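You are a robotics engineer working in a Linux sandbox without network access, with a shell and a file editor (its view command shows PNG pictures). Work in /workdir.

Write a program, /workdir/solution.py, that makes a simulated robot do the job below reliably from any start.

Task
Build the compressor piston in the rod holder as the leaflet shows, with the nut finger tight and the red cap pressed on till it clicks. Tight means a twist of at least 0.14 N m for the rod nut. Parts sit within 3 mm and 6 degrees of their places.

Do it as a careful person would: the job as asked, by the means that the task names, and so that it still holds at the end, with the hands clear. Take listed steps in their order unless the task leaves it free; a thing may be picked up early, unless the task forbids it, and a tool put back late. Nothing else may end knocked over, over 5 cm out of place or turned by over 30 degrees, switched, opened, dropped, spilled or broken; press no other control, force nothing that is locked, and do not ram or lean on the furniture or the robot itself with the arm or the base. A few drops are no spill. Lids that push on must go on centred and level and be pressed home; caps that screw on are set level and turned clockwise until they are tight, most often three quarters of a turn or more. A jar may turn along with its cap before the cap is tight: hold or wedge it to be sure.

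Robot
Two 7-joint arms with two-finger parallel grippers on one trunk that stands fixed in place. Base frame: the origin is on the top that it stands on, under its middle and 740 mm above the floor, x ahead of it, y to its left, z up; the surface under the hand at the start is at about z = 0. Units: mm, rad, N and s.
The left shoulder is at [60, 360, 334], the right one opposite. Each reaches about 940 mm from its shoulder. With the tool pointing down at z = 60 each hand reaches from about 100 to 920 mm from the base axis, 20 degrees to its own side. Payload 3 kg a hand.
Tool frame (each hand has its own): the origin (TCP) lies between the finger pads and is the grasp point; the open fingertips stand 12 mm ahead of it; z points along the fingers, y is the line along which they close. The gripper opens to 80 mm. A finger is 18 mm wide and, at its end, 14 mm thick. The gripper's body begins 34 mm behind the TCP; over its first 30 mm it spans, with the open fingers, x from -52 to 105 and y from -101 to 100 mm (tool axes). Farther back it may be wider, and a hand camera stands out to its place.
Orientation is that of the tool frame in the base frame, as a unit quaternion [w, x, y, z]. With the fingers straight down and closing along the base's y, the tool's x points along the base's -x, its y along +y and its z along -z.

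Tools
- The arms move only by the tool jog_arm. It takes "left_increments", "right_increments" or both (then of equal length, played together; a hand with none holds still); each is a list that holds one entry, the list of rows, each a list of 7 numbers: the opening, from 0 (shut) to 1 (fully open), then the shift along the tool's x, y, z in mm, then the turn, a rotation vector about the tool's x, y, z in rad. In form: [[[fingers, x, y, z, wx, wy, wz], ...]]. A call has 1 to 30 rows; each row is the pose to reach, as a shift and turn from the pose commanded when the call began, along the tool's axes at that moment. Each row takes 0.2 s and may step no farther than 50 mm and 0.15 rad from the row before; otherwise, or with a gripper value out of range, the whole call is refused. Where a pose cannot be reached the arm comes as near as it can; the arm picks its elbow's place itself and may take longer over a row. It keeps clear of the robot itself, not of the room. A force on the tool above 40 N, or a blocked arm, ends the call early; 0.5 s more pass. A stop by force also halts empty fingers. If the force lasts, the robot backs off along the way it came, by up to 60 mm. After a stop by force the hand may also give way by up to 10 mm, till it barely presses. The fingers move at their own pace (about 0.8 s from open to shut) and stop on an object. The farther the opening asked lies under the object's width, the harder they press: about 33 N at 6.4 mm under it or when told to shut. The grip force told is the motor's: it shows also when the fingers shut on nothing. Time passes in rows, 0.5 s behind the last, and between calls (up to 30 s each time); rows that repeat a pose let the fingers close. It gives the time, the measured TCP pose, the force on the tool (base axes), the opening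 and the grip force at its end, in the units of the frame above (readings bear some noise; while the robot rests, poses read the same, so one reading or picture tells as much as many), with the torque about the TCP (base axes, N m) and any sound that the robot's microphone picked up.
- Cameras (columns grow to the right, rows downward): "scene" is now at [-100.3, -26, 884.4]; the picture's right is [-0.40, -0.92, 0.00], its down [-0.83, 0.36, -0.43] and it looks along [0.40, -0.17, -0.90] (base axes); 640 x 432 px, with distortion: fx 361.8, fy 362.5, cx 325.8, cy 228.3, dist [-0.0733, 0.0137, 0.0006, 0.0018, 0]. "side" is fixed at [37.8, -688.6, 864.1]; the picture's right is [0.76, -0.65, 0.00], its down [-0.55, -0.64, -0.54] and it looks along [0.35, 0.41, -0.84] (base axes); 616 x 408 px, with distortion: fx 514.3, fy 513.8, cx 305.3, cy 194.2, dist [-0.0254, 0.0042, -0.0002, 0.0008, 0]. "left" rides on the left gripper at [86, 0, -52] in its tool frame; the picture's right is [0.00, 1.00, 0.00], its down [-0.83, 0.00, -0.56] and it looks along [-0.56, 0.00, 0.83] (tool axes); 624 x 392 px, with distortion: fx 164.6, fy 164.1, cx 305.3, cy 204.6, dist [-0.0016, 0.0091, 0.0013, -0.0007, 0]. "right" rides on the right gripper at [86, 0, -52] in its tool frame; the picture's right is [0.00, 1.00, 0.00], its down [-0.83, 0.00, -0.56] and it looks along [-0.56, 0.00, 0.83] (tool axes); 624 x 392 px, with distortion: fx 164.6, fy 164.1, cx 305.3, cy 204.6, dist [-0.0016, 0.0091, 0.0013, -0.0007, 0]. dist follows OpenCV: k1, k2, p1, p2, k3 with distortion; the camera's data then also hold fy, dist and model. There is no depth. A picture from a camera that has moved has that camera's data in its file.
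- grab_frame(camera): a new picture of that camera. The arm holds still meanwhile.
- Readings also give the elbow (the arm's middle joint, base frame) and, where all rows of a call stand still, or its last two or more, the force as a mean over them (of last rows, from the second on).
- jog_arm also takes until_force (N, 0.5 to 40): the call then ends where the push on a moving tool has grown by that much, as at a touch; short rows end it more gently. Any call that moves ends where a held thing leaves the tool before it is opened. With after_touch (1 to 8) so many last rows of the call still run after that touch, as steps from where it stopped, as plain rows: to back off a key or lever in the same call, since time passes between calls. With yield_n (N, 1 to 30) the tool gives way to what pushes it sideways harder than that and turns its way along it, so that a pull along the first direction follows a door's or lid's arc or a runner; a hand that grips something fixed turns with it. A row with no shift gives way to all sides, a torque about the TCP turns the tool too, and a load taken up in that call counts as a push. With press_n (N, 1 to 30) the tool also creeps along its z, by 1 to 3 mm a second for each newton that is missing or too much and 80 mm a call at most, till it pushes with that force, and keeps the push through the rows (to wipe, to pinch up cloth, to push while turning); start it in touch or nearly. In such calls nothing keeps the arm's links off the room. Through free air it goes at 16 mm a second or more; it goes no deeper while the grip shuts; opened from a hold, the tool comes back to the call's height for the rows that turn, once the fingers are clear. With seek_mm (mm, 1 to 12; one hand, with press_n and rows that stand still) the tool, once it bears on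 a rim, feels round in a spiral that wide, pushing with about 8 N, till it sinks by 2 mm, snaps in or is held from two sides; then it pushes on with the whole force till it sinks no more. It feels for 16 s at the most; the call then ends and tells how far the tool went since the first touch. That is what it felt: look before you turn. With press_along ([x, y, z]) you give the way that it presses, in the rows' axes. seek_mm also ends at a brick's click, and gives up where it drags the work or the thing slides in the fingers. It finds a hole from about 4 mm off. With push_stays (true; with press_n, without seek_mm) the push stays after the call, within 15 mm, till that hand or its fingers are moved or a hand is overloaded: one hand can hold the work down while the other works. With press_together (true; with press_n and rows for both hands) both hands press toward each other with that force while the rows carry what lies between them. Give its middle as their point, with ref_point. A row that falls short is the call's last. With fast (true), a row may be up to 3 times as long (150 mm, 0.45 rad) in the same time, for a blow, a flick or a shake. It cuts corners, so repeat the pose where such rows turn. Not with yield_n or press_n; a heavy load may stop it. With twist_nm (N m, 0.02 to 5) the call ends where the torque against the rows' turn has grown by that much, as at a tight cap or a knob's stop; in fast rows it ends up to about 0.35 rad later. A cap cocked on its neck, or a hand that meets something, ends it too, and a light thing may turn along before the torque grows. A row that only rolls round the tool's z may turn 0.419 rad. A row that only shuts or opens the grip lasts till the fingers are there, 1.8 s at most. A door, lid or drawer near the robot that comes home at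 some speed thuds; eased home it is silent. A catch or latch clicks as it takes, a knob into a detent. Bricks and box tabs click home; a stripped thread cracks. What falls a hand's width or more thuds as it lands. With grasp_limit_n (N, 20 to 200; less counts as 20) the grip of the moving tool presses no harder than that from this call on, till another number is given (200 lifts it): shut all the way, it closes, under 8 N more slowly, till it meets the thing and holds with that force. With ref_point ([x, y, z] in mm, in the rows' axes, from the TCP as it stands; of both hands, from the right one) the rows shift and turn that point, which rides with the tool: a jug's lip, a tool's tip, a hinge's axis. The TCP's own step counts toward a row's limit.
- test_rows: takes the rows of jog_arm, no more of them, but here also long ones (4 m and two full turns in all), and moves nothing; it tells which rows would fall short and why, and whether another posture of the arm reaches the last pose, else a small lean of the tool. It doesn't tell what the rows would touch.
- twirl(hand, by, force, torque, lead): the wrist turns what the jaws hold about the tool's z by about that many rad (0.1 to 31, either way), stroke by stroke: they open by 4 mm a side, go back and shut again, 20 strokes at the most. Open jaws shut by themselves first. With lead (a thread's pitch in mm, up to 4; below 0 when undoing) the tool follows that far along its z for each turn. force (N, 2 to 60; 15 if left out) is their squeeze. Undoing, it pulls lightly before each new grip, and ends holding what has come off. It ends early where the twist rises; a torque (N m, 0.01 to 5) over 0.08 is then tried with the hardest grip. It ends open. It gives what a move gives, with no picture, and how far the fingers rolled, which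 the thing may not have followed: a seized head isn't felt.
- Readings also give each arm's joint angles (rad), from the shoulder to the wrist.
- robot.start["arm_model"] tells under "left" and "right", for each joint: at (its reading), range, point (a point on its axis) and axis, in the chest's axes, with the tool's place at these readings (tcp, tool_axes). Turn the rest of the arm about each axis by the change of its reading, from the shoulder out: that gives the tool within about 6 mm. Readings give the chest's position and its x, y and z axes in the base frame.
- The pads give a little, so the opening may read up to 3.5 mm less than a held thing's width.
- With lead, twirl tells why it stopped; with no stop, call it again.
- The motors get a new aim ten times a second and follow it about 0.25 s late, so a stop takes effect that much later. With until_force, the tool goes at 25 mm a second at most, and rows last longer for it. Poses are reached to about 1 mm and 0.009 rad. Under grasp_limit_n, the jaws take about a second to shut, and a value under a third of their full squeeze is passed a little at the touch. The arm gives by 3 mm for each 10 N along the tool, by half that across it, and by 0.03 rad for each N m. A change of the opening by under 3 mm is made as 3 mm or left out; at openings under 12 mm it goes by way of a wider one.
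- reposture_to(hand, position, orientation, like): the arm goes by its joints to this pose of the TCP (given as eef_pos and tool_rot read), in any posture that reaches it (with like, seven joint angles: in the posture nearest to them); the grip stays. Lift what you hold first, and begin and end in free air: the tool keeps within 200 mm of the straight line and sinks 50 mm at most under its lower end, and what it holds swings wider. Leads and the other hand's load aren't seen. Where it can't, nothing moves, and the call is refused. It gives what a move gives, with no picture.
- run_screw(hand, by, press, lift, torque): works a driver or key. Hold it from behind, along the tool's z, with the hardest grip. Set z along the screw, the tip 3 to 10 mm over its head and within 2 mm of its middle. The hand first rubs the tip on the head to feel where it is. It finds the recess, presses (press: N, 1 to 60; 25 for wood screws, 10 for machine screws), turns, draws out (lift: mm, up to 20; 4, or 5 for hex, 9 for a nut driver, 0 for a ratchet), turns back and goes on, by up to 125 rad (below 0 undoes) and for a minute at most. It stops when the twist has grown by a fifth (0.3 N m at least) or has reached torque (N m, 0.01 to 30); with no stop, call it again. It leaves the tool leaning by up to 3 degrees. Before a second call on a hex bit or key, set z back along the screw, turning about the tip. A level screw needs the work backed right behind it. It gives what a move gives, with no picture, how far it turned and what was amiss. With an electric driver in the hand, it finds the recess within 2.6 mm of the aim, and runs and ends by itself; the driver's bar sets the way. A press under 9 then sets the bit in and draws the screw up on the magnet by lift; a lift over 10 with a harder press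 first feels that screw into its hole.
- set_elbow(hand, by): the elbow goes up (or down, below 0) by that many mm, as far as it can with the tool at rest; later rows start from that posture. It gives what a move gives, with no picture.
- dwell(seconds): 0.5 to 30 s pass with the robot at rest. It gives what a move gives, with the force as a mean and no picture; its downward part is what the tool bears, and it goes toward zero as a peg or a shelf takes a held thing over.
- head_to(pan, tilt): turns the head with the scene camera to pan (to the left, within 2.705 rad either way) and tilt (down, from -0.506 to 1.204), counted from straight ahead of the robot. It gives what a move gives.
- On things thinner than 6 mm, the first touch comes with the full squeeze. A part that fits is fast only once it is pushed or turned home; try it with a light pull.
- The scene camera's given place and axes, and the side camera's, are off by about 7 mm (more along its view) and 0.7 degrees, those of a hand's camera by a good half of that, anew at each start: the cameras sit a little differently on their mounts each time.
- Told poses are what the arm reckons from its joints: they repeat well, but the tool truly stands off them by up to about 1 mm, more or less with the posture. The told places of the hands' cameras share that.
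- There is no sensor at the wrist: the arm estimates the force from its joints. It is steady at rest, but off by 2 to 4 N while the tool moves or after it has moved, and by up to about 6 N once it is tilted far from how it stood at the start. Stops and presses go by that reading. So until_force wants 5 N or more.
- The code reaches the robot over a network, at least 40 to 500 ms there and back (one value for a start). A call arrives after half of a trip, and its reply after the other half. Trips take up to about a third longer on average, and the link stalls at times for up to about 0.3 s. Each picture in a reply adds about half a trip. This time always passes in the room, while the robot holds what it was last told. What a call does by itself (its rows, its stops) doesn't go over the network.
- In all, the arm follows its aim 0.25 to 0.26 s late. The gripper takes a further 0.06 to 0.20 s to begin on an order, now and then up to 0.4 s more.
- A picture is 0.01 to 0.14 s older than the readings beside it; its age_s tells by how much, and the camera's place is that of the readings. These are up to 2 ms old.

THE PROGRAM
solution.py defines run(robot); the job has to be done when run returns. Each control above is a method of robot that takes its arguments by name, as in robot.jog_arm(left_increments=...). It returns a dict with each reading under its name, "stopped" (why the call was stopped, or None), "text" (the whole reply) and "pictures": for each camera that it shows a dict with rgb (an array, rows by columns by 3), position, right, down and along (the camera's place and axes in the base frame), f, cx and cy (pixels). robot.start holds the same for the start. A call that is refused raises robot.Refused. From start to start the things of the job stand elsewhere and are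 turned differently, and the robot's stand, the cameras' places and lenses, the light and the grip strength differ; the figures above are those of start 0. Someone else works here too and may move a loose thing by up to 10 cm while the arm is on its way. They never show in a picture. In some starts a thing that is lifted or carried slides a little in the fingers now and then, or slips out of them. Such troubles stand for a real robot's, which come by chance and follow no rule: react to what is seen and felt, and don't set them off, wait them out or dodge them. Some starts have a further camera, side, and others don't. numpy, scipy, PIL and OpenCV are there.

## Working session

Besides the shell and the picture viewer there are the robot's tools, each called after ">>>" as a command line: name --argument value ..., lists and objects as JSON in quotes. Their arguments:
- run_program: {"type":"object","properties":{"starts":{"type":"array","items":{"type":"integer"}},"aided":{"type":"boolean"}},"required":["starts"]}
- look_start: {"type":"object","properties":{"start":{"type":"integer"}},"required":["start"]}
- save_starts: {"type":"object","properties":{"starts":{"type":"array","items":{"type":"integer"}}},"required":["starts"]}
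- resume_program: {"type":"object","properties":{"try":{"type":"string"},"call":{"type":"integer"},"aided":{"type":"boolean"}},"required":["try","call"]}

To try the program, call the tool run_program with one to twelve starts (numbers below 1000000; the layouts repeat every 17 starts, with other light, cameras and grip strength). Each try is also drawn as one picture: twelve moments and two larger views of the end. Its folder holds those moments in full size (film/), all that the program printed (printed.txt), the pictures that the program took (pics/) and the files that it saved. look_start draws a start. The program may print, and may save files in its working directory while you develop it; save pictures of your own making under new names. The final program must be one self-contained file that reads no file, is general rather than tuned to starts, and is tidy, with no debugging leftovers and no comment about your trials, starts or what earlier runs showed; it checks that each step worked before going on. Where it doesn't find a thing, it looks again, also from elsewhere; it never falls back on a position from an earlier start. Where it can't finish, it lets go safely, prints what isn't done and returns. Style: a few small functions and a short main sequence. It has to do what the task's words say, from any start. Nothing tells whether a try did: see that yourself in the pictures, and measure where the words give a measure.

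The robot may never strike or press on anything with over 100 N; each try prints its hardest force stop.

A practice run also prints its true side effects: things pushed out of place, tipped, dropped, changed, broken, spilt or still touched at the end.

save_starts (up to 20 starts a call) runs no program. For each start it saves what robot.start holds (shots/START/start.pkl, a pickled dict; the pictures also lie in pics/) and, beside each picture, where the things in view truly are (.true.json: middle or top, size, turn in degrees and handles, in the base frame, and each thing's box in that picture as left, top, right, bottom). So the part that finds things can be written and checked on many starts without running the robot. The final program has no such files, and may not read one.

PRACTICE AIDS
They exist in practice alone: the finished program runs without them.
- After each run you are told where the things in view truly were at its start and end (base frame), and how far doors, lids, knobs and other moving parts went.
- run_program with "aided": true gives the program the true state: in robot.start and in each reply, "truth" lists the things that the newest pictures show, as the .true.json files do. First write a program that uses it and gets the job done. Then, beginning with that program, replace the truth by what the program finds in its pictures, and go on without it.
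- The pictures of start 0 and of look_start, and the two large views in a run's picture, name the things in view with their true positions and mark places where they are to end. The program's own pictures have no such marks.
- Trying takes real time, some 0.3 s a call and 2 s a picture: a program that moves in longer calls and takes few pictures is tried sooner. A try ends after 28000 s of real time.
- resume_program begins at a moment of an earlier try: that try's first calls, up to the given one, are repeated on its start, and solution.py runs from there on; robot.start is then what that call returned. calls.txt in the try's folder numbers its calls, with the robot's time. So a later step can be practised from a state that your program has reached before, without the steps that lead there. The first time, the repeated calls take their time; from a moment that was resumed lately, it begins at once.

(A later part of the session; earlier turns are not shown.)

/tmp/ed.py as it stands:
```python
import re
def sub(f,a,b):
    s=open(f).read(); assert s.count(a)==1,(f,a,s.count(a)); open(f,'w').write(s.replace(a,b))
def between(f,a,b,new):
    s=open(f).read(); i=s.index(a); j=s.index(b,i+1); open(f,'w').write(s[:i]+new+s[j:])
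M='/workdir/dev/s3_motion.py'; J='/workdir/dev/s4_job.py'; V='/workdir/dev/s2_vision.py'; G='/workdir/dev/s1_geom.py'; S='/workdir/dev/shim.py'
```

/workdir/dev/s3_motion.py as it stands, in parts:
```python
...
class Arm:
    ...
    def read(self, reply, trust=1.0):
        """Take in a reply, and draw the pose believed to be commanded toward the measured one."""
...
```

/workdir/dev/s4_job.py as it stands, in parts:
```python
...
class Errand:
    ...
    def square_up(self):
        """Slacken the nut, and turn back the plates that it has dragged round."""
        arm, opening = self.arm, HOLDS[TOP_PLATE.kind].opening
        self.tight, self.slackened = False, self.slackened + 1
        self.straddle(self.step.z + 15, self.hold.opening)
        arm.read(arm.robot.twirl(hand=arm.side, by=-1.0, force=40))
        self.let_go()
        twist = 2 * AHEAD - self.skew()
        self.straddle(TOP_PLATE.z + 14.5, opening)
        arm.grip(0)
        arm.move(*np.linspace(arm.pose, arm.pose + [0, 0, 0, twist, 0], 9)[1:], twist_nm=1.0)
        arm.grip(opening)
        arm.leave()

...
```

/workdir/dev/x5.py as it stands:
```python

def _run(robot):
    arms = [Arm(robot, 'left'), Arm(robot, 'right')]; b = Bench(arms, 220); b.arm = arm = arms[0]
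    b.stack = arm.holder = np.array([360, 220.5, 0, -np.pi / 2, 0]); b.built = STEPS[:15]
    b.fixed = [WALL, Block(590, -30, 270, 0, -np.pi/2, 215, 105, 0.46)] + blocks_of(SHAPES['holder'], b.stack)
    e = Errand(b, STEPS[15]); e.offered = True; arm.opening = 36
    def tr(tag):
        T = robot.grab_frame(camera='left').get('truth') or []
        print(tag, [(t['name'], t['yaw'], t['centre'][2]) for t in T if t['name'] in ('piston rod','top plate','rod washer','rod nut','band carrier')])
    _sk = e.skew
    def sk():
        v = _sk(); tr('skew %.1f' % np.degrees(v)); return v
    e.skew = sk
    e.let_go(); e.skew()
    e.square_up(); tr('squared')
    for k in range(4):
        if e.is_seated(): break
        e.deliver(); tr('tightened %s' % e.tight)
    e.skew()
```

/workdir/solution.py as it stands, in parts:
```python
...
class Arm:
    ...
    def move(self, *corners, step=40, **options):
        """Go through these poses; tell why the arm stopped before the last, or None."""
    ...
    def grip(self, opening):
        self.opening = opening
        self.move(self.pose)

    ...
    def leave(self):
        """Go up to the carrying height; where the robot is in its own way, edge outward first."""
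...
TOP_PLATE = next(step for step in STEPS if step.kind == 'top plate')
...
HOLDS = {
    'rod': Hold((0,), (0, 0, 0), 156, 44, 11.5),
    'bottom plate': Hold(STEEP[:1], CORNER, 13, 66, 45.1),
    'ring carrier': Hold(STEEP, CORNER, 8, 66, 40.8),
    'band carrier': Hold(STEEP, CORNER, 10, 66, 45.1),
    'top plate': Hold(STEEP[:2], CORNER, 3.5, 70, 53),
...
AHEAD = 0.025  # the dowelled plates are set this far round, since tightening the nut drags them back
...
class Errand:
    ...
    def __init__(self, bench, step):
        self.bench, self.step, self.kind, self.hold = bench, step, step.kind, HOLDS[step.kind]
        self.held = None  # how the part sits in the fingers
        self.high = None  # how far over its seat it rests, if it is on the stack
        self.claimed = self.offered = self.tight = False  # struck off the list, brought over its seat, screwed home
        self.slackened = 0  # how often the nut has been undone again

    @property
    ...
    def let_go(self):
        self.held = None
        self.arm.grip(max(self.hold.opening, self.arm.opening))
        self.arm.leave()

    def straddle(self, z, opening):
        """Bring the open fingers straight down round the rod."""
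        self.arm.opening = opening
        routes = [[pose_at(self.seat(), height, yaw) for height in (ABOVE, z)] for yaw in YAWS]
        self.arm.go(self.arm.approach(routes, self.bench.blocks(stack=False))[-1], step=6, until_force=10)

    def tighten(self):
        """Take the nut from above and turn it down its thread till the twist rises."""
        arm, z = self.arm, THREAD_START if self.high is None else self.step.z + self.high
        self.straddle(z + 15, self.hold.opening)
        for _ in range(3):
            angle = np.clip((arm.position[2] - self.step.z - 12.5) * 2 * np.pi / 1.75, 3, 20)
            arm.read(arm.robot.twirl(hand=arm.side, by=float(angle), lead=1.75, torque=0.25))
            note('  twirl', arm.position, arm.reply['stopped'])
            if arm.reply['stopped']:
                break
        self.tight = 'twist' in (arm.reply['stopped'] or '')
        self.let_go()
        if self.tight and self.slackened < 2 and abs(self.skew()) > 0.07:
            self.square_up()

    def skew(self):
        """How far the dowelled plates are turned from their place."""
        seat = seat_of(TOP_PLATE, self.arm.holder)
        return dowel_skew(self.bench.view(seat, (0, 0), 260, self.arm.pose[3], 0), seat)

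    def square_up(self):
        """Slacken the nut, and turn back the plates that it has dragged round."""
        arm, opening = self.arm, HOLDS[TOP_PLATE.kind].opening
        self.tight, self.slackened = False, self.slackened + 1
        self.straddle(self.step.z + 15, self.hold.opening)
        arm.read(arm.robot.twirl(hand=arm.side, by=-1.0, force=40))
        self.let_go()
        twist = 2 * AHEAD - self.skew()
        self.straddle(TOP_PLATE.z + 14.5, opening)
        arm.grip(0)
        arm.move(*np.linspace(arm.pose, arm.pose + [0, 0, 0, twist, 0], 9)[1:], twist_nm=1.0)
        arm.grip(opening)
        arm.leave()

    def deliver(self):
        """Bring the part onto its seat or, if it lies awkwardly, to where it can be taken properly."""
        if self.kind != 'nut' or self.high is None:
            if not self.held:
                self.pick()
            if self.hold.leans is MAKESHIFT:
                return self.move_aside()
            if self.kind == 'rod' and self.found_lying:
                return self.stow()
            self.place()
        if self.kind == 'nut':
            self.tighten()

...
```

```bash
cd /workdir; grep -v "PIC\|approach\|leave" runs/069_start1019/log.txt | cut -c1-420 | head -50; grep -h "twirl" runs/059_start221/log.txt runs/059_start226/log.txt | cut -c1-420
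```

```text
1 jog_arm l let_go/grip t 1078.9 p [360.4, 220.5, 186.2] w 36.4 F [0.8, -1.4, 1.9] q [0.54, -0.4, -0.13, 2.92, -0.08, 0.63, -2.25]   
  skew -5.36 32.14 0.9399999976158142
8 test_rows {} left hand would fall short: row 15, 16 (row 15: joint 2, 7 at its end (1 is at the shoulder); short by 2.0 mm and 0.209 rad; another posture of the arm reaches the last pose)
9 test_rows {} left hand would fall short: row 15, 16 (row 15: joint 2, 7 at its end (1 is at the shoulder); short by 1.0 mm and 0.244 rad; another posture of the arm reaches the last pose)
10 test_rows {} left hand would fall short: row 15, 16 (row 15: joint 2, 7 at its end (1 is at the shoulder); short by 2.0 mm and 0.262 rad; another posture of the arm reaches the last pose)
13 jog_arm l square_up/straddle/go t 1088.3 p [360.3, 220.8, 185.5] w 36.4 F [1.0, -2.5, 3.8] q [0.43, -0.4, 0.0, 2.92, 0.0, 0.62, -1.66] {'until_force': 10}  
14 twirl l square_up t 1101.5 p [360.5, 221.1, 185.4] w 32.9 F [0.3, -1.8, 2.0] q [0.42, -0.4, 0.01, 2.92, 0.01, 0.62, -1.56] {'by': -1.0, 'force': 40} fingers rolled: -0.611 | strokes: 2 | stopped: it turns too hard, or the strokes slip, at about 0.32 N m STOP it turns too hard, or the strokes slip, at about 0.32 N m
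15 jog_arm l square_up/let_go/grip t 1102.4 p [360.5, 221.1, 185.3] w 35.9 F [0.3, -1.8, 2.0] q [0.42, -0.4, 0.01, 2.92, 0.01, 0.62, -1.56]   
  skew -6.77 32.22 0.8600000143051147
25 jog_arm l square_up/straddle/go t 1119.8 p [360.3, 220.2, 171.8] w 69.9 F [0.1, -2.5, 2.3] q [-0.48, -0.62, 1.09, 2.88, 0.84, 0.78, 1.69] {'until_force': 10}  
26 jog_arm l square_up/grip t 1121.2 p [360.1, 220.4, 171.8] w 53.1 F [-0.6, -3.1, 1.1] q [-0.48, -0.62, 1.09, 2.88, 0.83, 0.78, 1.69]   
27 jog_arm l square_up t 1123.6 p [359.8, 219.8, 171.6] w 53.1 F [1.7, -3.2, 1.2] q [-0.5, -0.64, 1.11, 2.87, 0.86, 0.8, 1.83] {'twist_nm': 1.0}  
28 jog_arm l square_up/grip t 1124.5 p [359.4, 220.8, 171.5] w 70.0 F [2.4, -2.0, 1.2] q [-0.5, -0.65, 1.11, 2.87, 0.86, 0.8, 1.84]   
33 jog_arm l is_seated/touch_down t 1134.9 p [361.1, 220.2, 201.0] w 15.4 F [2.8, -4.2, 1.0] q [-0.14, 0.01, 0.53, 2.41, 0.08, 1.44, 0.09] {'until_force': 8}  
34 jog_arm l is_seated/touch_down t 1136.7 p [361.3, 219.9, 198.3] w 15.4 F [2.6, -4.3, 4.4] q [-0.14, 0.02, 0.53, 2.41, 0.07, 1.43, 0.09] {'until_force': 8}  
  pat 0.34 stopped in row 6 (left hand): the force on the tool changed by as much as was asked; the commanded pose now lies on the row's line, as far along as the tool got 
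39 jog_arm l deliver/tighten/straddle/go t 1146.6 p [360.2, 221.0, 185.9] w 36.4 F [1.9, -2.8, 1.0] q [-0.54, -0.77, 1.13, 2.85, 0.92, 0.92, 1.62] {'until_force': 10}  
40 twirl l deliver/tighten t 1176.0 p [360.5, 220.8, 185.8] w 31.5 F [1.6, -1.5, 5.0] q [-0.29, -0.54, 0.84, 2.88, 0.62, 0.74, 0.41] {'by': 8.62, 'lead': 1.75, 'torque': 0.25} fingers rolled: 1.239 | strokes: 5 | stopped: the twist at the wrist rose to the torque asked for STOP the twist at the wrist rose to the torque asked for
  twirl [360.5, 220.8, 185.8] the twist at the wrist rose to the torque asked for
41 jog_arm l deliver/tighten/let_go/grip t 1177.0 p [360.5, 220.8, 185.7] w 36.4 F [1.6, -1.5, 4.9] q [-0.29, -0.54, 0.84, 2.88, 0.62, 0.74, 0.41]   
  skew -4.94 32.52 1.25
50 jog_arm l deliver/tighten/square_up/straddle/go t 1188.7 p [360.2, 220.5, 186.1] w 36.4 F [2.9, -1.8, 2.2] q [-0.49, -0.71, 1.09, 2.86, 0.85, 0.87, 1.66] {'until_force': 10}  
51 twirl l deliver/tighten/square_up t 1207.6 p [360.1, 220.5, 186.0] w 32.9 F [2.2, -3.5, 0.1] q [-0.35, -0.59, 0.93, 2.88, 0.69, 0.77, 1.01] {'by': -1.0, 'force': 40} fingers rolled: -0.314 | strokes: 2 | stopped: it turns too hard, or the strokes slip, at about 0.21 N m STOP it turns too hard, or the strokes slip, at about 0.21 N m
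52 jog_arm l deliver/tighten/square_up/let_go/grip t 1208.5 p [360.1, 220.5, 186.0] w 35.9 F [2.2, -3.4, 0.1] q [-0.35, -0.59, 0.93, 2.88, 0.69, 0.77, 1.01]   
  skew -4.59 32.5 1.2599999904632568
61 jog_arm l deliver/tighten/square_up/straddle/go t 1221.2 p [360.3, 220.4, 171.8] w 69.9 F [1.9, -0.8, 1.7] q [-0.55, -0.7, 1.17, 2.86, 0.91, 0.85, 1.63] {'until_force': 10}  
62 jog_arm l deliver/tighten/square_up/grip t 1222.6 p [360.0, 220.5, 171.7] w 53.1 F [2.0, -0.5, 2.0] q [-0.55, -0.7, 1.16, 2.86, 0.92, 0.84, 1.63]   
63 jog_arm l deliver/tighten/square_up t 1225.0 p [359.8, 220.4, 171.7] w 53.1 F [0.1, -1.8, 3.2] q [-0.56, -0.73, 1.18, 2.86, 0.94, 0.87, 1.73] {'twist_nm': 1.0}  
64 jog_arm l deliver/tighten/square_up/grip t 1225.9 p [360.6, 220.4, 171.7] w 70.0 F [1.3, -2.3, 3.1] q [-0.57, -0.72, 1.19, 2.86, 0.94, 0.86, 1.74]   
70 jog_arm l is_seated/touch_down t 1236.7 p [361.0, 220.7, 200.7] w 14.8 F [2.8, -4.2, 2.0] q [-0.11, -0.01, 0.42, 2.44, 0.21, 1.41, 0.2] {'until_force': 8}  
71 jog_arm l is_seated/touch_down t 1238.3 p [361.2, 220.6, 198.3] w 14.8 F [1.3, -5.0, 2.8] q [-0.11, -0.0, 0.42, 2.44, 0.21, 1.4, 0.2] {'until_force': 8}  
  pat 0.34 stopped in row 5 (left hand): the force on the tool changed by as much as was asked; the commanded pose now lies on the row's line, as far along as the tool got 
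76 jog_arm l deliver/tighten/straddle/go t 1247.9 p [360.4, 220.1, 186.2] w 35.9 F [0.1, -1.2, 2.0] q [-0.48, -0.7, 1.07, 2.86, 0.84, 0.86, 1.67] {'until_force': 10}  
77 twirl l deliver/tighten t 1278.7 p [360.3, 219.9, 186.7] w 32.7 F [-0.2, -1.6, 0.9] q [-0.17, -0.5, 0.72, 2.9, 0.51, 0.7, 0.33] {'by': 9.69, 'lead': 1.75, 'torque': 0.25} fingers rolled: 1.414 | strokes: 5 | stopped: the twist at the wrist rose to the torque asked for STOP the twist at the wrist rose to the torque asked for
  twirl [360.3, 219.9, 186.7] the twist at the wrist rose to the torque asked for
78 jog_arm l deliver/tighten/let_go/grip t 1279.6 p [360.4, 219.9, 186.6] w 35.7 F [-0.2, -1.7, 0.9] q [-0.17, -0.5, 0.72, 2.9, 0.51, 0.7, 0.33]   
83 jog_arm l is_seated/touch_down t 1287.6 p [361.3, 220.6, 200.8] w 14.7 F [3.2, -3.5, 2.0] q [-0.16, -0.01, 0.47, 2.44, 0.22, 1.4, 0.2] {'until_force': 8}  
84 jog_arm l is_seated/touch_down t 1289.4 p [361.3, 220.1, 198.3] w 14.7 F [2.4, -3.4, 2.8] q [-0.16, -0.01, 0.47, 2.44, 0.22, 1.4, 0.2] {'until_force': 8}  
  pat 0.34 stopped in row 6 (left hand): the force on the tool changed by as much as was asked; the commanded pose now lies on the row's line, as far along as the tool got 
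  skew -6.69 32.62 1.25
459 twirl l build_in/deliver/tighten t 934.2 p [358.5, -178.8, 192.9] w 34.3 F [1.2, 0.6, 1.2] q [0.17, 0.62, 1.0, 1.92, -0.64, 0.96, -3.42] {'by': 20.0, 'lead': 1.75, 'torque': 0.25} fingers rolled: 17.977 | strokes: 7 
  twirl [358.5, -178.8, 192.9] None
460 twirl l build_in/deliver/tighten t 1002.5 p [359.4, -178.8, 189.5] w 34.1 F [-0.2, 1.1, -0.8] q [0.14, 0.65, 1.03, 1.92, -0.69, 0.96, -3.4] {'by': 20.0, 'lead': 1.75, 'torque': 0.25} fingers rolled: 18.85 | strokes: 7 
  twirl [359.4, -178.8, 189.5] None
461 twirl l build_in/deliver/tighten t 1025.3 p [359.8, -179.2, 190.0] w 33.4 F [1.1, 0.8, 0.7] q [0.46, 0.46, 0.66, 1.94, -0.38, 0.86, -1.33] {'by': 20.0, 'lead': 1.75, 'torque': 0.25} fingers rolled: 1.518 | strokes: 3 | stopped: the twist at the wrist rose to the torque asked for STOP the twist at the wrist rose to the torque asked for
  twirl [359.8, -179.2, 190.0] the twist at the wrist rose to the torque asked for
624 twirl r build_in/deliver/tighten t 1260.7 p [360.2, -181.1, 192.9] w 29.7 F [-0.5, 2.2, 0.1] q [-0.2, -0.48, 0.82, 2.83, 0.55, 0.74, 2.07] {'by': 20.0, 'lead': 1.75, 'torque': 0.25} fingers rolled: 18.151 | strokes: 7 
  twirl [360.2, -181.1, 192.9] None
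625 twirl r build_in/deliver/tighten t 1330.7 p [361.0, -182.0, 189.0] w 29.7 F [-0.6, 2.9, 0.4] q [-0.2, -0.46, 0.82, 2.83, 0.55, 0.72, 2.07] {'by': 20.0, 'lead': 1.75, 'torque': 0.25} fingers rolled: 18.85 | strokes: 7 
  twirl [361.0, -182.0, 189.0] None
626 twirl r build_in/deliver/tighten t 1373.1 p [360.6, -179.7, 187.6] w 29.7 F [-0.3, 2.7, 0.8] q [0.28, -0.35, 0.29, 2.85, 0.17, 0.65, -0.32] {'by': 19.75, 'lead': 1.75, 'torque': 0.25} fingers rolled: 3.211 | strokes: 5 | stopped: the twist at the wrist rose to the torque asked for STOP the twist at the wrist rose to the torque asked for
  twirl [360.6, -179.7, 187.6] the twist at the wrist rose to the torque asked for
```

```bash
cd /workdir; cat > /tmp/e.py <<'E'
exec(open('/tmp/ed.py').read())
sub(J,"by=-1.0, force=40))","by=-1.5, force=60, torque=1.0))")
E
python /tmp/e.py; dev/mk x5
```

```text
1494 solution.py
```

>>> resume_program --try "065_start1019" --call 507 --aided true

```text
start 1019: the program ran to its end; ended at 1274 s after 87 calls; force stops 0; side effects: none; picture: runs/070_start1019/film.png
truly, at the start (base frame, mm): piston rod middle [513.0, 340.0, 103.0], turned -99.0 degrees; bottom plate middle [368.0, 343.0, 10.0], turned -70.0 degrees; rider band middle [145.0, -30.0, 6.0], turned -65.0 degrees; ring carrier middle [226.0, 244.0, 7.0], turned -105.0 degrees; scraper ring middle [389.0, 12.0, 4.0], turned -97.0 degrees; ring carrier middle [276.0, 393.0, 7.0], turned -121.0 degrees; sealing ring middle [263.0, 97.0, 4.0], turned -61.0 degrees; sealing ring middle [176.0, 92.0, 4.0], turned -85.0 degrees; band carrier middle [405.0, 427.0, 9.0], turned -97.0 degrees; rider band middle [337.0, -96.0, 6.0], turned -107.0 degrees; dowel pin middle [505.0, 290.0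, 21.0], turned -99.0 degrees; dowel pin middle [501.0, 261.0, 21.0], turned -99.0 degrees; top plate middle [330.0, 538.0, 5.0], turned -80.0 degrees; rod washer middle [495.0, 229.0, 20.0], turned -99.0 degrees; rod nut middle [305.0, 167.0, 6.0], turned -79.0 degrees; thread cap middle [363.0, 97.0, 7.0], turned -82.0 degrees
truly, at the end (base frame, mm): piston rod middle [360.0, 220.0, 103.0], turned -92.0 degrees; bottom plate middle [360.0, 220.0, 90.0], turned -107.0 degrees; rider band middle [360.0, 220.0, 151.0], turned -38.0 degrees; ring carrier middle [360.0, 220.0, 107.0], turned -40.0 degrees; scraper ring middle [360.0, 220.0, 109.0], turned -6.0 degrees; ring carrier middle [360.0, 220.0, 120.0], turned 180.0 degrees; sealing ring middle [360.0, 220.0, 122.0], turned -32.0 degrees; ring carrier middle [360.0, 220.0, 133.0], turned -149.0 degrees; sealing ring middle [360.0, 220.0, 136.0], turned -39.0 degrees; band carrier middle [360.0, 220.0, 149.0], turned -98.0 degrees; rider band middle [359.0, 220.0, 94.0], turned -47.0 degrees; dowel pin middle [358.0, 204.0, 155.0], turned 116.0 degrees; dowel pin middle [362.0, 236.0, 155.0], turned -87.0 degrees; top plate middle [360.0, 220.0, 162.0], turned -96.0 degrees; rod washer middle [360.0, 220.0, 169.0], turned -167.0 degrees; rod nut middle [360.0, 220.0, 177.0], turned -13.0 degrees
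skew -5.7 [('piston rod', -89.0, 103.0), ('band carrier', -96.0, 149.0), ('top plate', -96.0, 162.0), ('rod washer', -166.0, 169.0), ('rod nut', -6.0, 177.0)]
skew -3.5 [('piston rod', -88.0, 103.0), ('band carrier', -93.0, 149.0), ('top plate', -94.0, 162.0), ('rod washer', -164.0, 169.0), ('rod nut', 55.0, 177.0)]
squared [('piston rod', -88.0, 103.0), ('band carrier', -91.0, 149.0), ('top plate', -88.0, 162.0), ('rod washer', -158.0, 169.0), ('rod nut', 60.0, 177.0)]
skew -5.7 [('piston rod', -92.0, 103.0), ('band carrier', -98.0, 149.0), ('top plate', -95.0, 162.0), ('rod washer', -166.0, 169.0), ('rod nut', -14.0, 177.0)]
skew -0.7 [('piston rod', -88.0, 103.0), ('band carrier', -93.0, 149.0), ('top plate', -90.0, 162.0), ('rod washer', -161.0, 169.0), ('rod nut', 87.0, 178.0)]
tightened False [('piston rod', -88.0, 103.0), ('band carrier', -90.0, 149.0), ('top plate', -87.0, 162.0), ('rod washer', -158.0, 169.0), ('rod nut', 87.0, 178.0)]
tightened True [('piston rod', -92.0, 103.0), ('band carrier', -99.0, 149.0), ('top plate', -96.0, 162.0), ('rod washer', -167.0, 169.0), ('rod nut', -13.0, 177.0)]
skew -6.1 [('piston rod', -92.0, 103.0), ('band carrier', -98.0, 149.0), ('top plate', -96.0, 162.0), ('rod washer', -167.0, 169.0), ('rod nut', -13.0, 177.0)]
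robot time 1274.3 calls 87 cpu 3
```

```bash
cd /workdir; grep "twirl\|skew\|twist_nm" runs/070_start1019/log.txt | cut -c1-420
```

```text
4 jog_arm l sk/skew/view/approach/go t 1082.5 p [299.1, 159.9, 208.2] w 36.4 F [0.1, -1.6, 3.2] q [0.61, -0.55, 0.11, 2.96, 0.09, 0.73, -1.72]   
5 PIC sk/skew/view/look
  skew -5.71 32.16 0.9599999785423279
14 twirl l square_up t 1095.5 p [360.0, 220.4, 185.8] w 33.4 F [2.1, -2.4, 2.2] q [0.24, -0.41, 0.24, 2.92, 0.16, 0.63, -0.27] {'by': -1.5, 'force': 60, 'torque': 1.0} fingers rolled: -1.501 | strokes: 2 
18 jog_arm l square_up/sk/skew/view/approach/go t 1100.6 p [434.6, 177.0, 208.8] w 36.4 F [2.6, -0.8, 0.8] q [0.19, -0.2, 0.27, 2.65, 0.09, 0.68, -0.13]   
19 PIC square_up/sk/skew/view/look
  skew -3.53 32.46 0.949999988079071
26 jog_arm l square_up t 1110.8 p [360.4, 220.8, 171.8] w 52.9 F [0.7, -3.0, 4.2] q [0.18, -0.37, 0.3, 2.93, 0.21, 0.58, 0.13] {'twist_nm': 1.0}  
39 twirl l deliver/tighten t 1166.9 p [359.6, 220.8, 185.8] w 32.5 F [1.2, -2.0, 1.0] q [0.24, -0.41, 0.23, 2.92, 0.16, 0.63, -0.49] {'by': 10.05, 'lead': 1.75, 'torque': 0.25} fingers rolled: 5.48 | strokes: 5 | stopped: the twist at the wrist rose to the torque asked for STOP the twist at the wrist rose to the torque asked for
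  twirl [359.6, 220.8, 185.8] the twist at the wrist rose to the torque asked for
43 jog_arm l deliver/tighten/sk/skew/view/approach/go t 1172.0 p [421.0, 159.6, 208.3] w 35.5 F [1.8, -1.2, 1.4] q [0.23, -0.21, 0.29, 2.66, 0.1, 0.69, -0.34]   
44 PIC deliver/tighten/sk/skew/view/look
  skew -5.68 32.36 1.0
50 twirl l deliver/tighten/square_up t 1184.5 p [359.9, 220.2, 185.3] w 32.5 F [2.0, -3.2, 1.0] q [-0.0, -0.45, 0.52, 2.91, 0.36, 0.65, 1.16] {'by': -1.5, 'force': 60, 'torque': 1.0} fingers rolled: -1.501 | strokes: 2 
54 jog_arm l deliver/tighten/square_up/sk/skew/view/approach/go t 1189.6 p [421.1, 281.2, 208.7] w 36.4 F [2.1, -1.2, 0.9] q [-0.07, -0.35, 0.31, 2.79, 0.17, 0.69, 0.88]   
55 PIC deliver/tighten/square_up/sk/skew/view/look
  skew -0.71 32.4 1.399999976158142
62 jog_arm l deliver/tighten/square_up t 1201.3 p [359.9, 220.2, 171.3] w 52.9 F [2.9, -1.4, 2.9] q [-0.31, -0.5, 0.89, 2.9, 0.63, 0.68, 1.89] {'twist_nm': 1.0}  
75 twirl l deliver/tighten t 1259.6 p [359.5, 220.8, 185.3] w 29.7 F [1.0, -0.8, 2.5] q [0.2, -0.42, 0.28, 2.92, 0.19, 0.63, -0.51] {'by': 9.34, 'lead': 1.75, 'torque': 0.25} fingers rolled: 5.48 | strokes: 5 | stopped: the twist at the wrist rose to the torque asked for STOP the twist at the wrist rose to the torque asked for
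  twirl [359.5, 220.8, 185.3] the twist at the wrist rose to the torque asked for
85 jog_arm l sk/skew/view/approach/go t 1274.3 p [434.5, 177.7, 207.8] w 14.7 F [0.9, 0.2, 2.6] q [0.12, -0.2, 0.35, 2.65, 0.11, 0.69, -0.16]   
86 PIC sk/skew/view/look
  skew -6.06 32.18 1.0299999713897705
```

```bash
cd /workdir; cat > /tmp/e.py <<'E'
exec(open('/tmp/ed.py').read())
sub(J,"""        if self.tight and self.slackened < 2 and abs(self.skew()) > 0.07:
            self.square_up()
""","""        if self.tight and len(self.drags) < 2 and abs(skew := self.skew()) > 0.08:
            self.tight, self.drags = False, self.drags + [skew]
            self.turn_plates(AHEAD - sum(self.drags))
""")
between(J,"    def square_up(self):","    def deliver(self):",'''    def turn_plates(self, goal):
        """Slacken the nut and set the plates to this skew; the top one goes farther at first, by the play of the pins."""
        arm, opening = self.arm, HOLDS[TOP_PLATE.kind].opening
        self.straddle(self.step.z + 15, self.hold.opening)
        arm.read(arm.robot.twirl(hand=arm.side, by=-1.5, force=60, torque=1.0))
        self.let_go()
        twist = goal - self.skew()
        self.straddle(TOP_PLATE.z + 14.5, opening)
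        arm.grip(0)
        twists = np.r_[np.linspace(0, twist + np.copysign(0.05, twist), 8), [twist] * 2]
        arm.move(*(arm.pose + [0, 0, 0, angle, 0] for angle in twists), twist_nm=1.0)
        arm.grip(opening)
        arm.leave()

''')
sub(J,"        self.slackened = 0  # how often the nut has been undone again\n","        self.drags = []  # by how much each tightening of the nut that had to be undone left the plates askew\n")
sub('/workdir/dev/x5.py',"""    e.let_go(); e.skew()
    e.square_up(); tr('squared')""","""    e.let_go(); e.drags = [e.skew()]
    e.turn_plates(AHEAD - sum(e.drags)); tr('squared')""")
sub('/workdir/dev/x5.py',"    e.skew()\n","")
E
python /tmp/e.py; dev/mk x5; tail -8 solution.py
```

```text
1494 solution.py
    def sk():
        v = _sk(); tr('skew %.1f' % np.degrees(v)); return v
    e.skew = sk
    e.let_go(); e.drags = [e.skew()]
    e.turn_plates(AHEAD - sum(e.drags)); tr('squared')
    for k in range(4):
        if e.is_seated(): break
        e.deliver(); tr('tightened %s' % e.tight)
```

>>> resume_program --try "065_start1019" --call 507 --aided true

```text
start 1019: the program ran to its end; ended at 1183 s after 52 calls; force stops 0; side effects: none; picture: runs/071_start1019/film.png
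truly, at the start (base frame, mm): piston rod middle [513.0, 340.0, 103.0], turned -99.0 degrees; bottom plate middle [368.0, 343.0, 10.0], turned -70.0 degrees; rider band middle [145.0, -30.0, 6.0], turned -65.0 degrees; ring carrier middle [226.0, 244.0, 7.0], turned -105.0 degrees; scraper ring middle [389.0, 12.0, 4.0], turned -97.0 degrees; ring carrier middle [276.0, 393.0, 7.0], turned -121.0 degrees; sealing ring middle [263.0, 97.0, 4.0], turned -61.0 degrees; sealing ring middle [176.0, 92.0, 4.0], turned -85.0 degrees; band carrier middle [405.0, 427.0, 9.0], turned -97.0 degrees; rider band middle [337.0, -96.0, 6.0], turned -107.0 degrees; dowel pin middle [505.0, 290.0, 21.0], turned -99.0 degrees; dowel pin middle [501.0, 261.0, 21.0], turned -99.0 degrees; top plate middle [330.0, 538.0, 5.0], turned -80.0 degrees; rod washer middle [495.0, 229.0, 20.0], turned -99.0 degrees; rod nut middle [305.0, 167.0, 6.0], turned -79.0 degrees; thread cap middle [363.0, 97.0, 7.0], turned -82.0 degrees
truly, at the end (base frame, mm): piston rod middle [360.0, 220.0, 103.0], turned -91.0 degrees; bottom plate middle [360.0, 220.0, 90.0], turned -104.0 degrees; rider band middle [360.0, 220.0, 151.0], turned -31.0 degrees; ring carrier middle [360.0, 220.0, 107.0], turned -36.0 degrees; scraper ring middle [360.0, 220.0, 109.0], turned -5.0 degrees; ring carrier middle [360.0, 220.0, 120.0], turned -176.0 degrees; sealing ring middle [360.0, 220.0, 122.0], turned -31.0 degrees; ring carrier middle [360.0, 220.0, 133.0], turned -142.0 degrees; sealing ring middle [360.0, 220.0, 136.0], turned -34.0 degrees; band carrier middle [360.0, 220.0, 149.0], turned -90.0 degrees; rider band middle [360.0, 220.0, 94.0], turned -44.0 degrees; dowel pin middle [360.0, 203.0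, 156.0], turned 126.0 degrees; dowel pin middle [360.0, 236.0, 156.0], turned -79.0 degrees; top plate middle [360.0, 220.0, 162.0], turned -87.0 degrees; rod washer middle [360.0, 220.0, 169.0], turned -158.0 degrees; rod nut middle [360.0, 220.0, 177.0], turned -6.0 degrees
skew -5.4 [('piston rod', -89.0, 103.0), ('band carrier', -96.0, 149.0), ('top plate', -96.0, 162.0), ('rod washer', -166.0, 169.0), ('rod nut', -6.0, 177.0)]
skew -3.5 [('piston rod', -88.0, 103.0), ('band carrier', -93.0, 149.0), ('top plate', -93.0, 162.0), ('rod washer', -164.0, 169.0), ('rod nut', 55.0, 177.0)]
squared [('piston rod', -90.0, 103.0), ('band carrier', -86.0, 149.0), ('top plate', -83.0, 162.0), ('rod washer', -153.0, 169.0), ('rod nut', 64.0, 177.0)]
skew 2.8 [('piston rod', -91.0, 103.0), ('band carrier', -90.0, 149.0), ('top plate', -87.0, 162.0), ('rod washer', -158.0, 169.0), ('rod nut', -6.0, 177.0)]
tightened True [('piston rod', -91.0, 103.0), ('band carrier', -90.0, 149.0), ('top plate', -87.0, 162.0), ('rod washer', -158.0, 169.0), ('rod nut', -6.0, 177.0)]
robot time 1182.8 calls 52 cpu 2
```

```bash
cd /workdir; grep "twirl\|skew\|twist_nm" runs/071_start1019/log.txt | cut -c1-420; dev/final
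```

```text
4 jog_arm l sk/skew/view/approach/go t 1082.5 p [298.5, 159.8, 208.6] w 36.4 F [-0.8, -0.7, 3.0] q [0.61, -0.55, 0.11, 2.96, 0.09, 0.73, -1.72]   
5 PIC sk/skew/view/look
  skew -5.36 32.14 0.9800000190734863
14 twirl l turn_plates t 1095.6 p [359.3, 219.9, 185.7] w 33.4 F [2.0, -1.3, 1.3] q [0.24, -0.41, 0.24, 2.92, 0.16, 0.63, -0.27] {'by': -1.5, 'force': 60, 'torque': 1.0} fingers rolled: -1.501 | strokes: 2 
18 jog_arm l turn_plates/sk/skew/view/approach/go t 1100.7 p [435.0, 177.1, 208.8] w 36.4 F [0.9, -2.0, 1.3] q [0.2, -0.2, 0.26, 2.64, 0.08, 0.7, -0.12]   
19 PIC turn_plates/sk/skew/view/look
  skew -3.51 32.66 1.0099999904632568
26 jog_arm l turn_plates t 1111.2 p [360.1, 220.1, 171.7] w 52.9 F [3.1, -3.2, 1.4] q [0.16, -0.37, 0.32, 2.92, 0.21, 0.58, 0.22] {'twist_nm': 1.0}  
39 twirl l deliver/tighten t 1167.1 p [359.7, 220.8, 185.7] w 30.4 F [0.0, -2.3, 1.4] q [0.22, -0.41, 0.25, 2.92, 0.18, 0.63, -0.35] {'by': 10.05, 'lead': 1.75, 'torque': 0.25} fingers rolled: 5.48 | strokes: 5 | stopped: the twist at the wrist rose to the torque asked for STOP the twist at the wrist rose to the torque asked for
  twirl [359.7, 220.8, 185.7] the twist at the wrist rose to the torque asked for
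43 jog_arm l deliver/tighten/sk/skew/view/approach/go t 1172.3 p [420.8, 160.1, 207.9] w 35.5 F [1.8, -2.1, 1.8] q [0.24, -0.21, 0.28, 2.66, 0.09, 0.69, -0.34]   
44 PIC deliver/tighten/sk/skew/view/look
  skew 2.81 32.64 0.9900000095367432
1412 lines; longest 131
python3.13: No module named pyflakes
```

```bash
cd /workdir; mkdir -p dev/old/v45; cp dev/s[1-4]_*.py dev/old/v45/; cp solution.py dev/old/v45_solution.py; diff dev/old/v44_solution.py solution.py; python - <<'E'
import ast,re
s=open('solution.py').read(); t=ast.parse(s)
names=[n.name for n in ast.walk(t) if isinstance(n,(ast.FunctionDef,ast.ClassDef))]+[x.id for n in t.body if isinstance(n,ast.Assign) for g in n.targets for x in ast.walk(g) if isinstance(x,ast.Name)]+[a.asname or a.name for n in t.body if isinstance(n,(ast.Import,ast.ImportFrom)) for a in n.names]
print('unused',[n for n in names if len(re.findall(r'\b%s\b'%n,s))<2])
print(re.findall(r'open\(|pickle|truth|note\(',s))
exec(s); print('loads')
E
```

```text
481a482,492
> def dowel_skew(picture, seat):
>     """By how much the top plate's two dowel holes are turned from those of its seat; zero if they do not show."""
>     circle = np.c_[heading(np.arange(24) * np.pi / 12).T, np.zeros(24)]
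>     shifts, holes = np.pad(np.mgrid[-7:7:0.2, -7:7:0.2].reshape(2, -1).T, ((0, 0), (0, 1))), []
>     for x in (-17, 17):
>         places = placed(np.array([x, 0, height_of('top plate')]), seat) + shifts
>         dark, light = (sample(picture.colours, picture.project(places[:, None] + r * circle))[..., 0].mean(1) for r in (3, 5.2))
>         holes.append(places[(light - dark).argmax()])
>     return wrap(bearing(*holes) - seat[3]) * (abs(gap(*holes) - 34) < 3)
> 
> 
767a779
> TOP_PLATE = next(step for step in STEPS if step.kind == 'top plate')
1031a1044
>         self.drags = []  # by how much each tightening of the nut that had to be undone left the plates askew
1276a1290,1295
>     def straddle(self, z, opening):
>         """Bring the open fingers straight down round the rod."""
>         self.arm.opening = opening
>         routes = [[pose_at(self.seat(), height, yaw) for height in (ABOVE, z)] for yaw in YAWS]
>         self.arm.go(self.arm.approach(routes, self.bench.blocks(stack=False))[-1], step=6, until_force=10)
> 
1280,1282c1299
<         arm.opening = self.hold.opening
<         routes = [[pose_at(self.seat(), height, yaw) for height in (ABOVE, z + 15)] for yaw in YAWS]
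<         arm.go(arm.approach(routes, self.bench.blocks(stack=False))[-1], step=6, until_force=10)
---
>         self.straddle(z + 15, self.hold.opening)
1289a1307,1328
>         if self.tight and len(self.drags) < 2 and abs(skew := self.skew()) > 0.08:
>             self.tight, self.drags = False, self.drags + [skew]
>             self.turn_plates(AHEAD - sum(self.drags))
> 
>     def skew(self):
>         """How far the dowelled plates are turned from their place."""
>         seat = seat_of(TOP_PLATE, self.arm.holder)
>         return dowel_skew(self.bench.view(seat, (0, 0), 260, self.arm.pose[3], 0), seat)
> 
>     def turn_plates(self, goal):
>         """Slacken the nut and set the plates to this skew; the top one goes farther at first, by the play of the pins."""
>         arm, opening = self.arm, HOLDS[TOP_PLATE.kind].opening
>         self.straddle(self.step.z + 15, self.hold.opening)
>         arm.read(arm.robot.twirl(hand=arm.side, by=-1.5, force=60, torque=1.0))
>         self.let_go()
>         twist = goal - self.skew()
>         self.straddle(TOP_PLATE.z + 14.5, opening)
>         arm.grip(0)
>         twists = np.r_[np.linspace(0, twist + np.copysign(0.05, twist), 8), [twist] * 2]
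>         arm.move(*(arm.pose + [0, 0, 0, angle, 0] for angle in twists), twist_nm=1.0)
>         arm.grip(opening)
>         arm.leave()
unused ['run']
[]
loads
```

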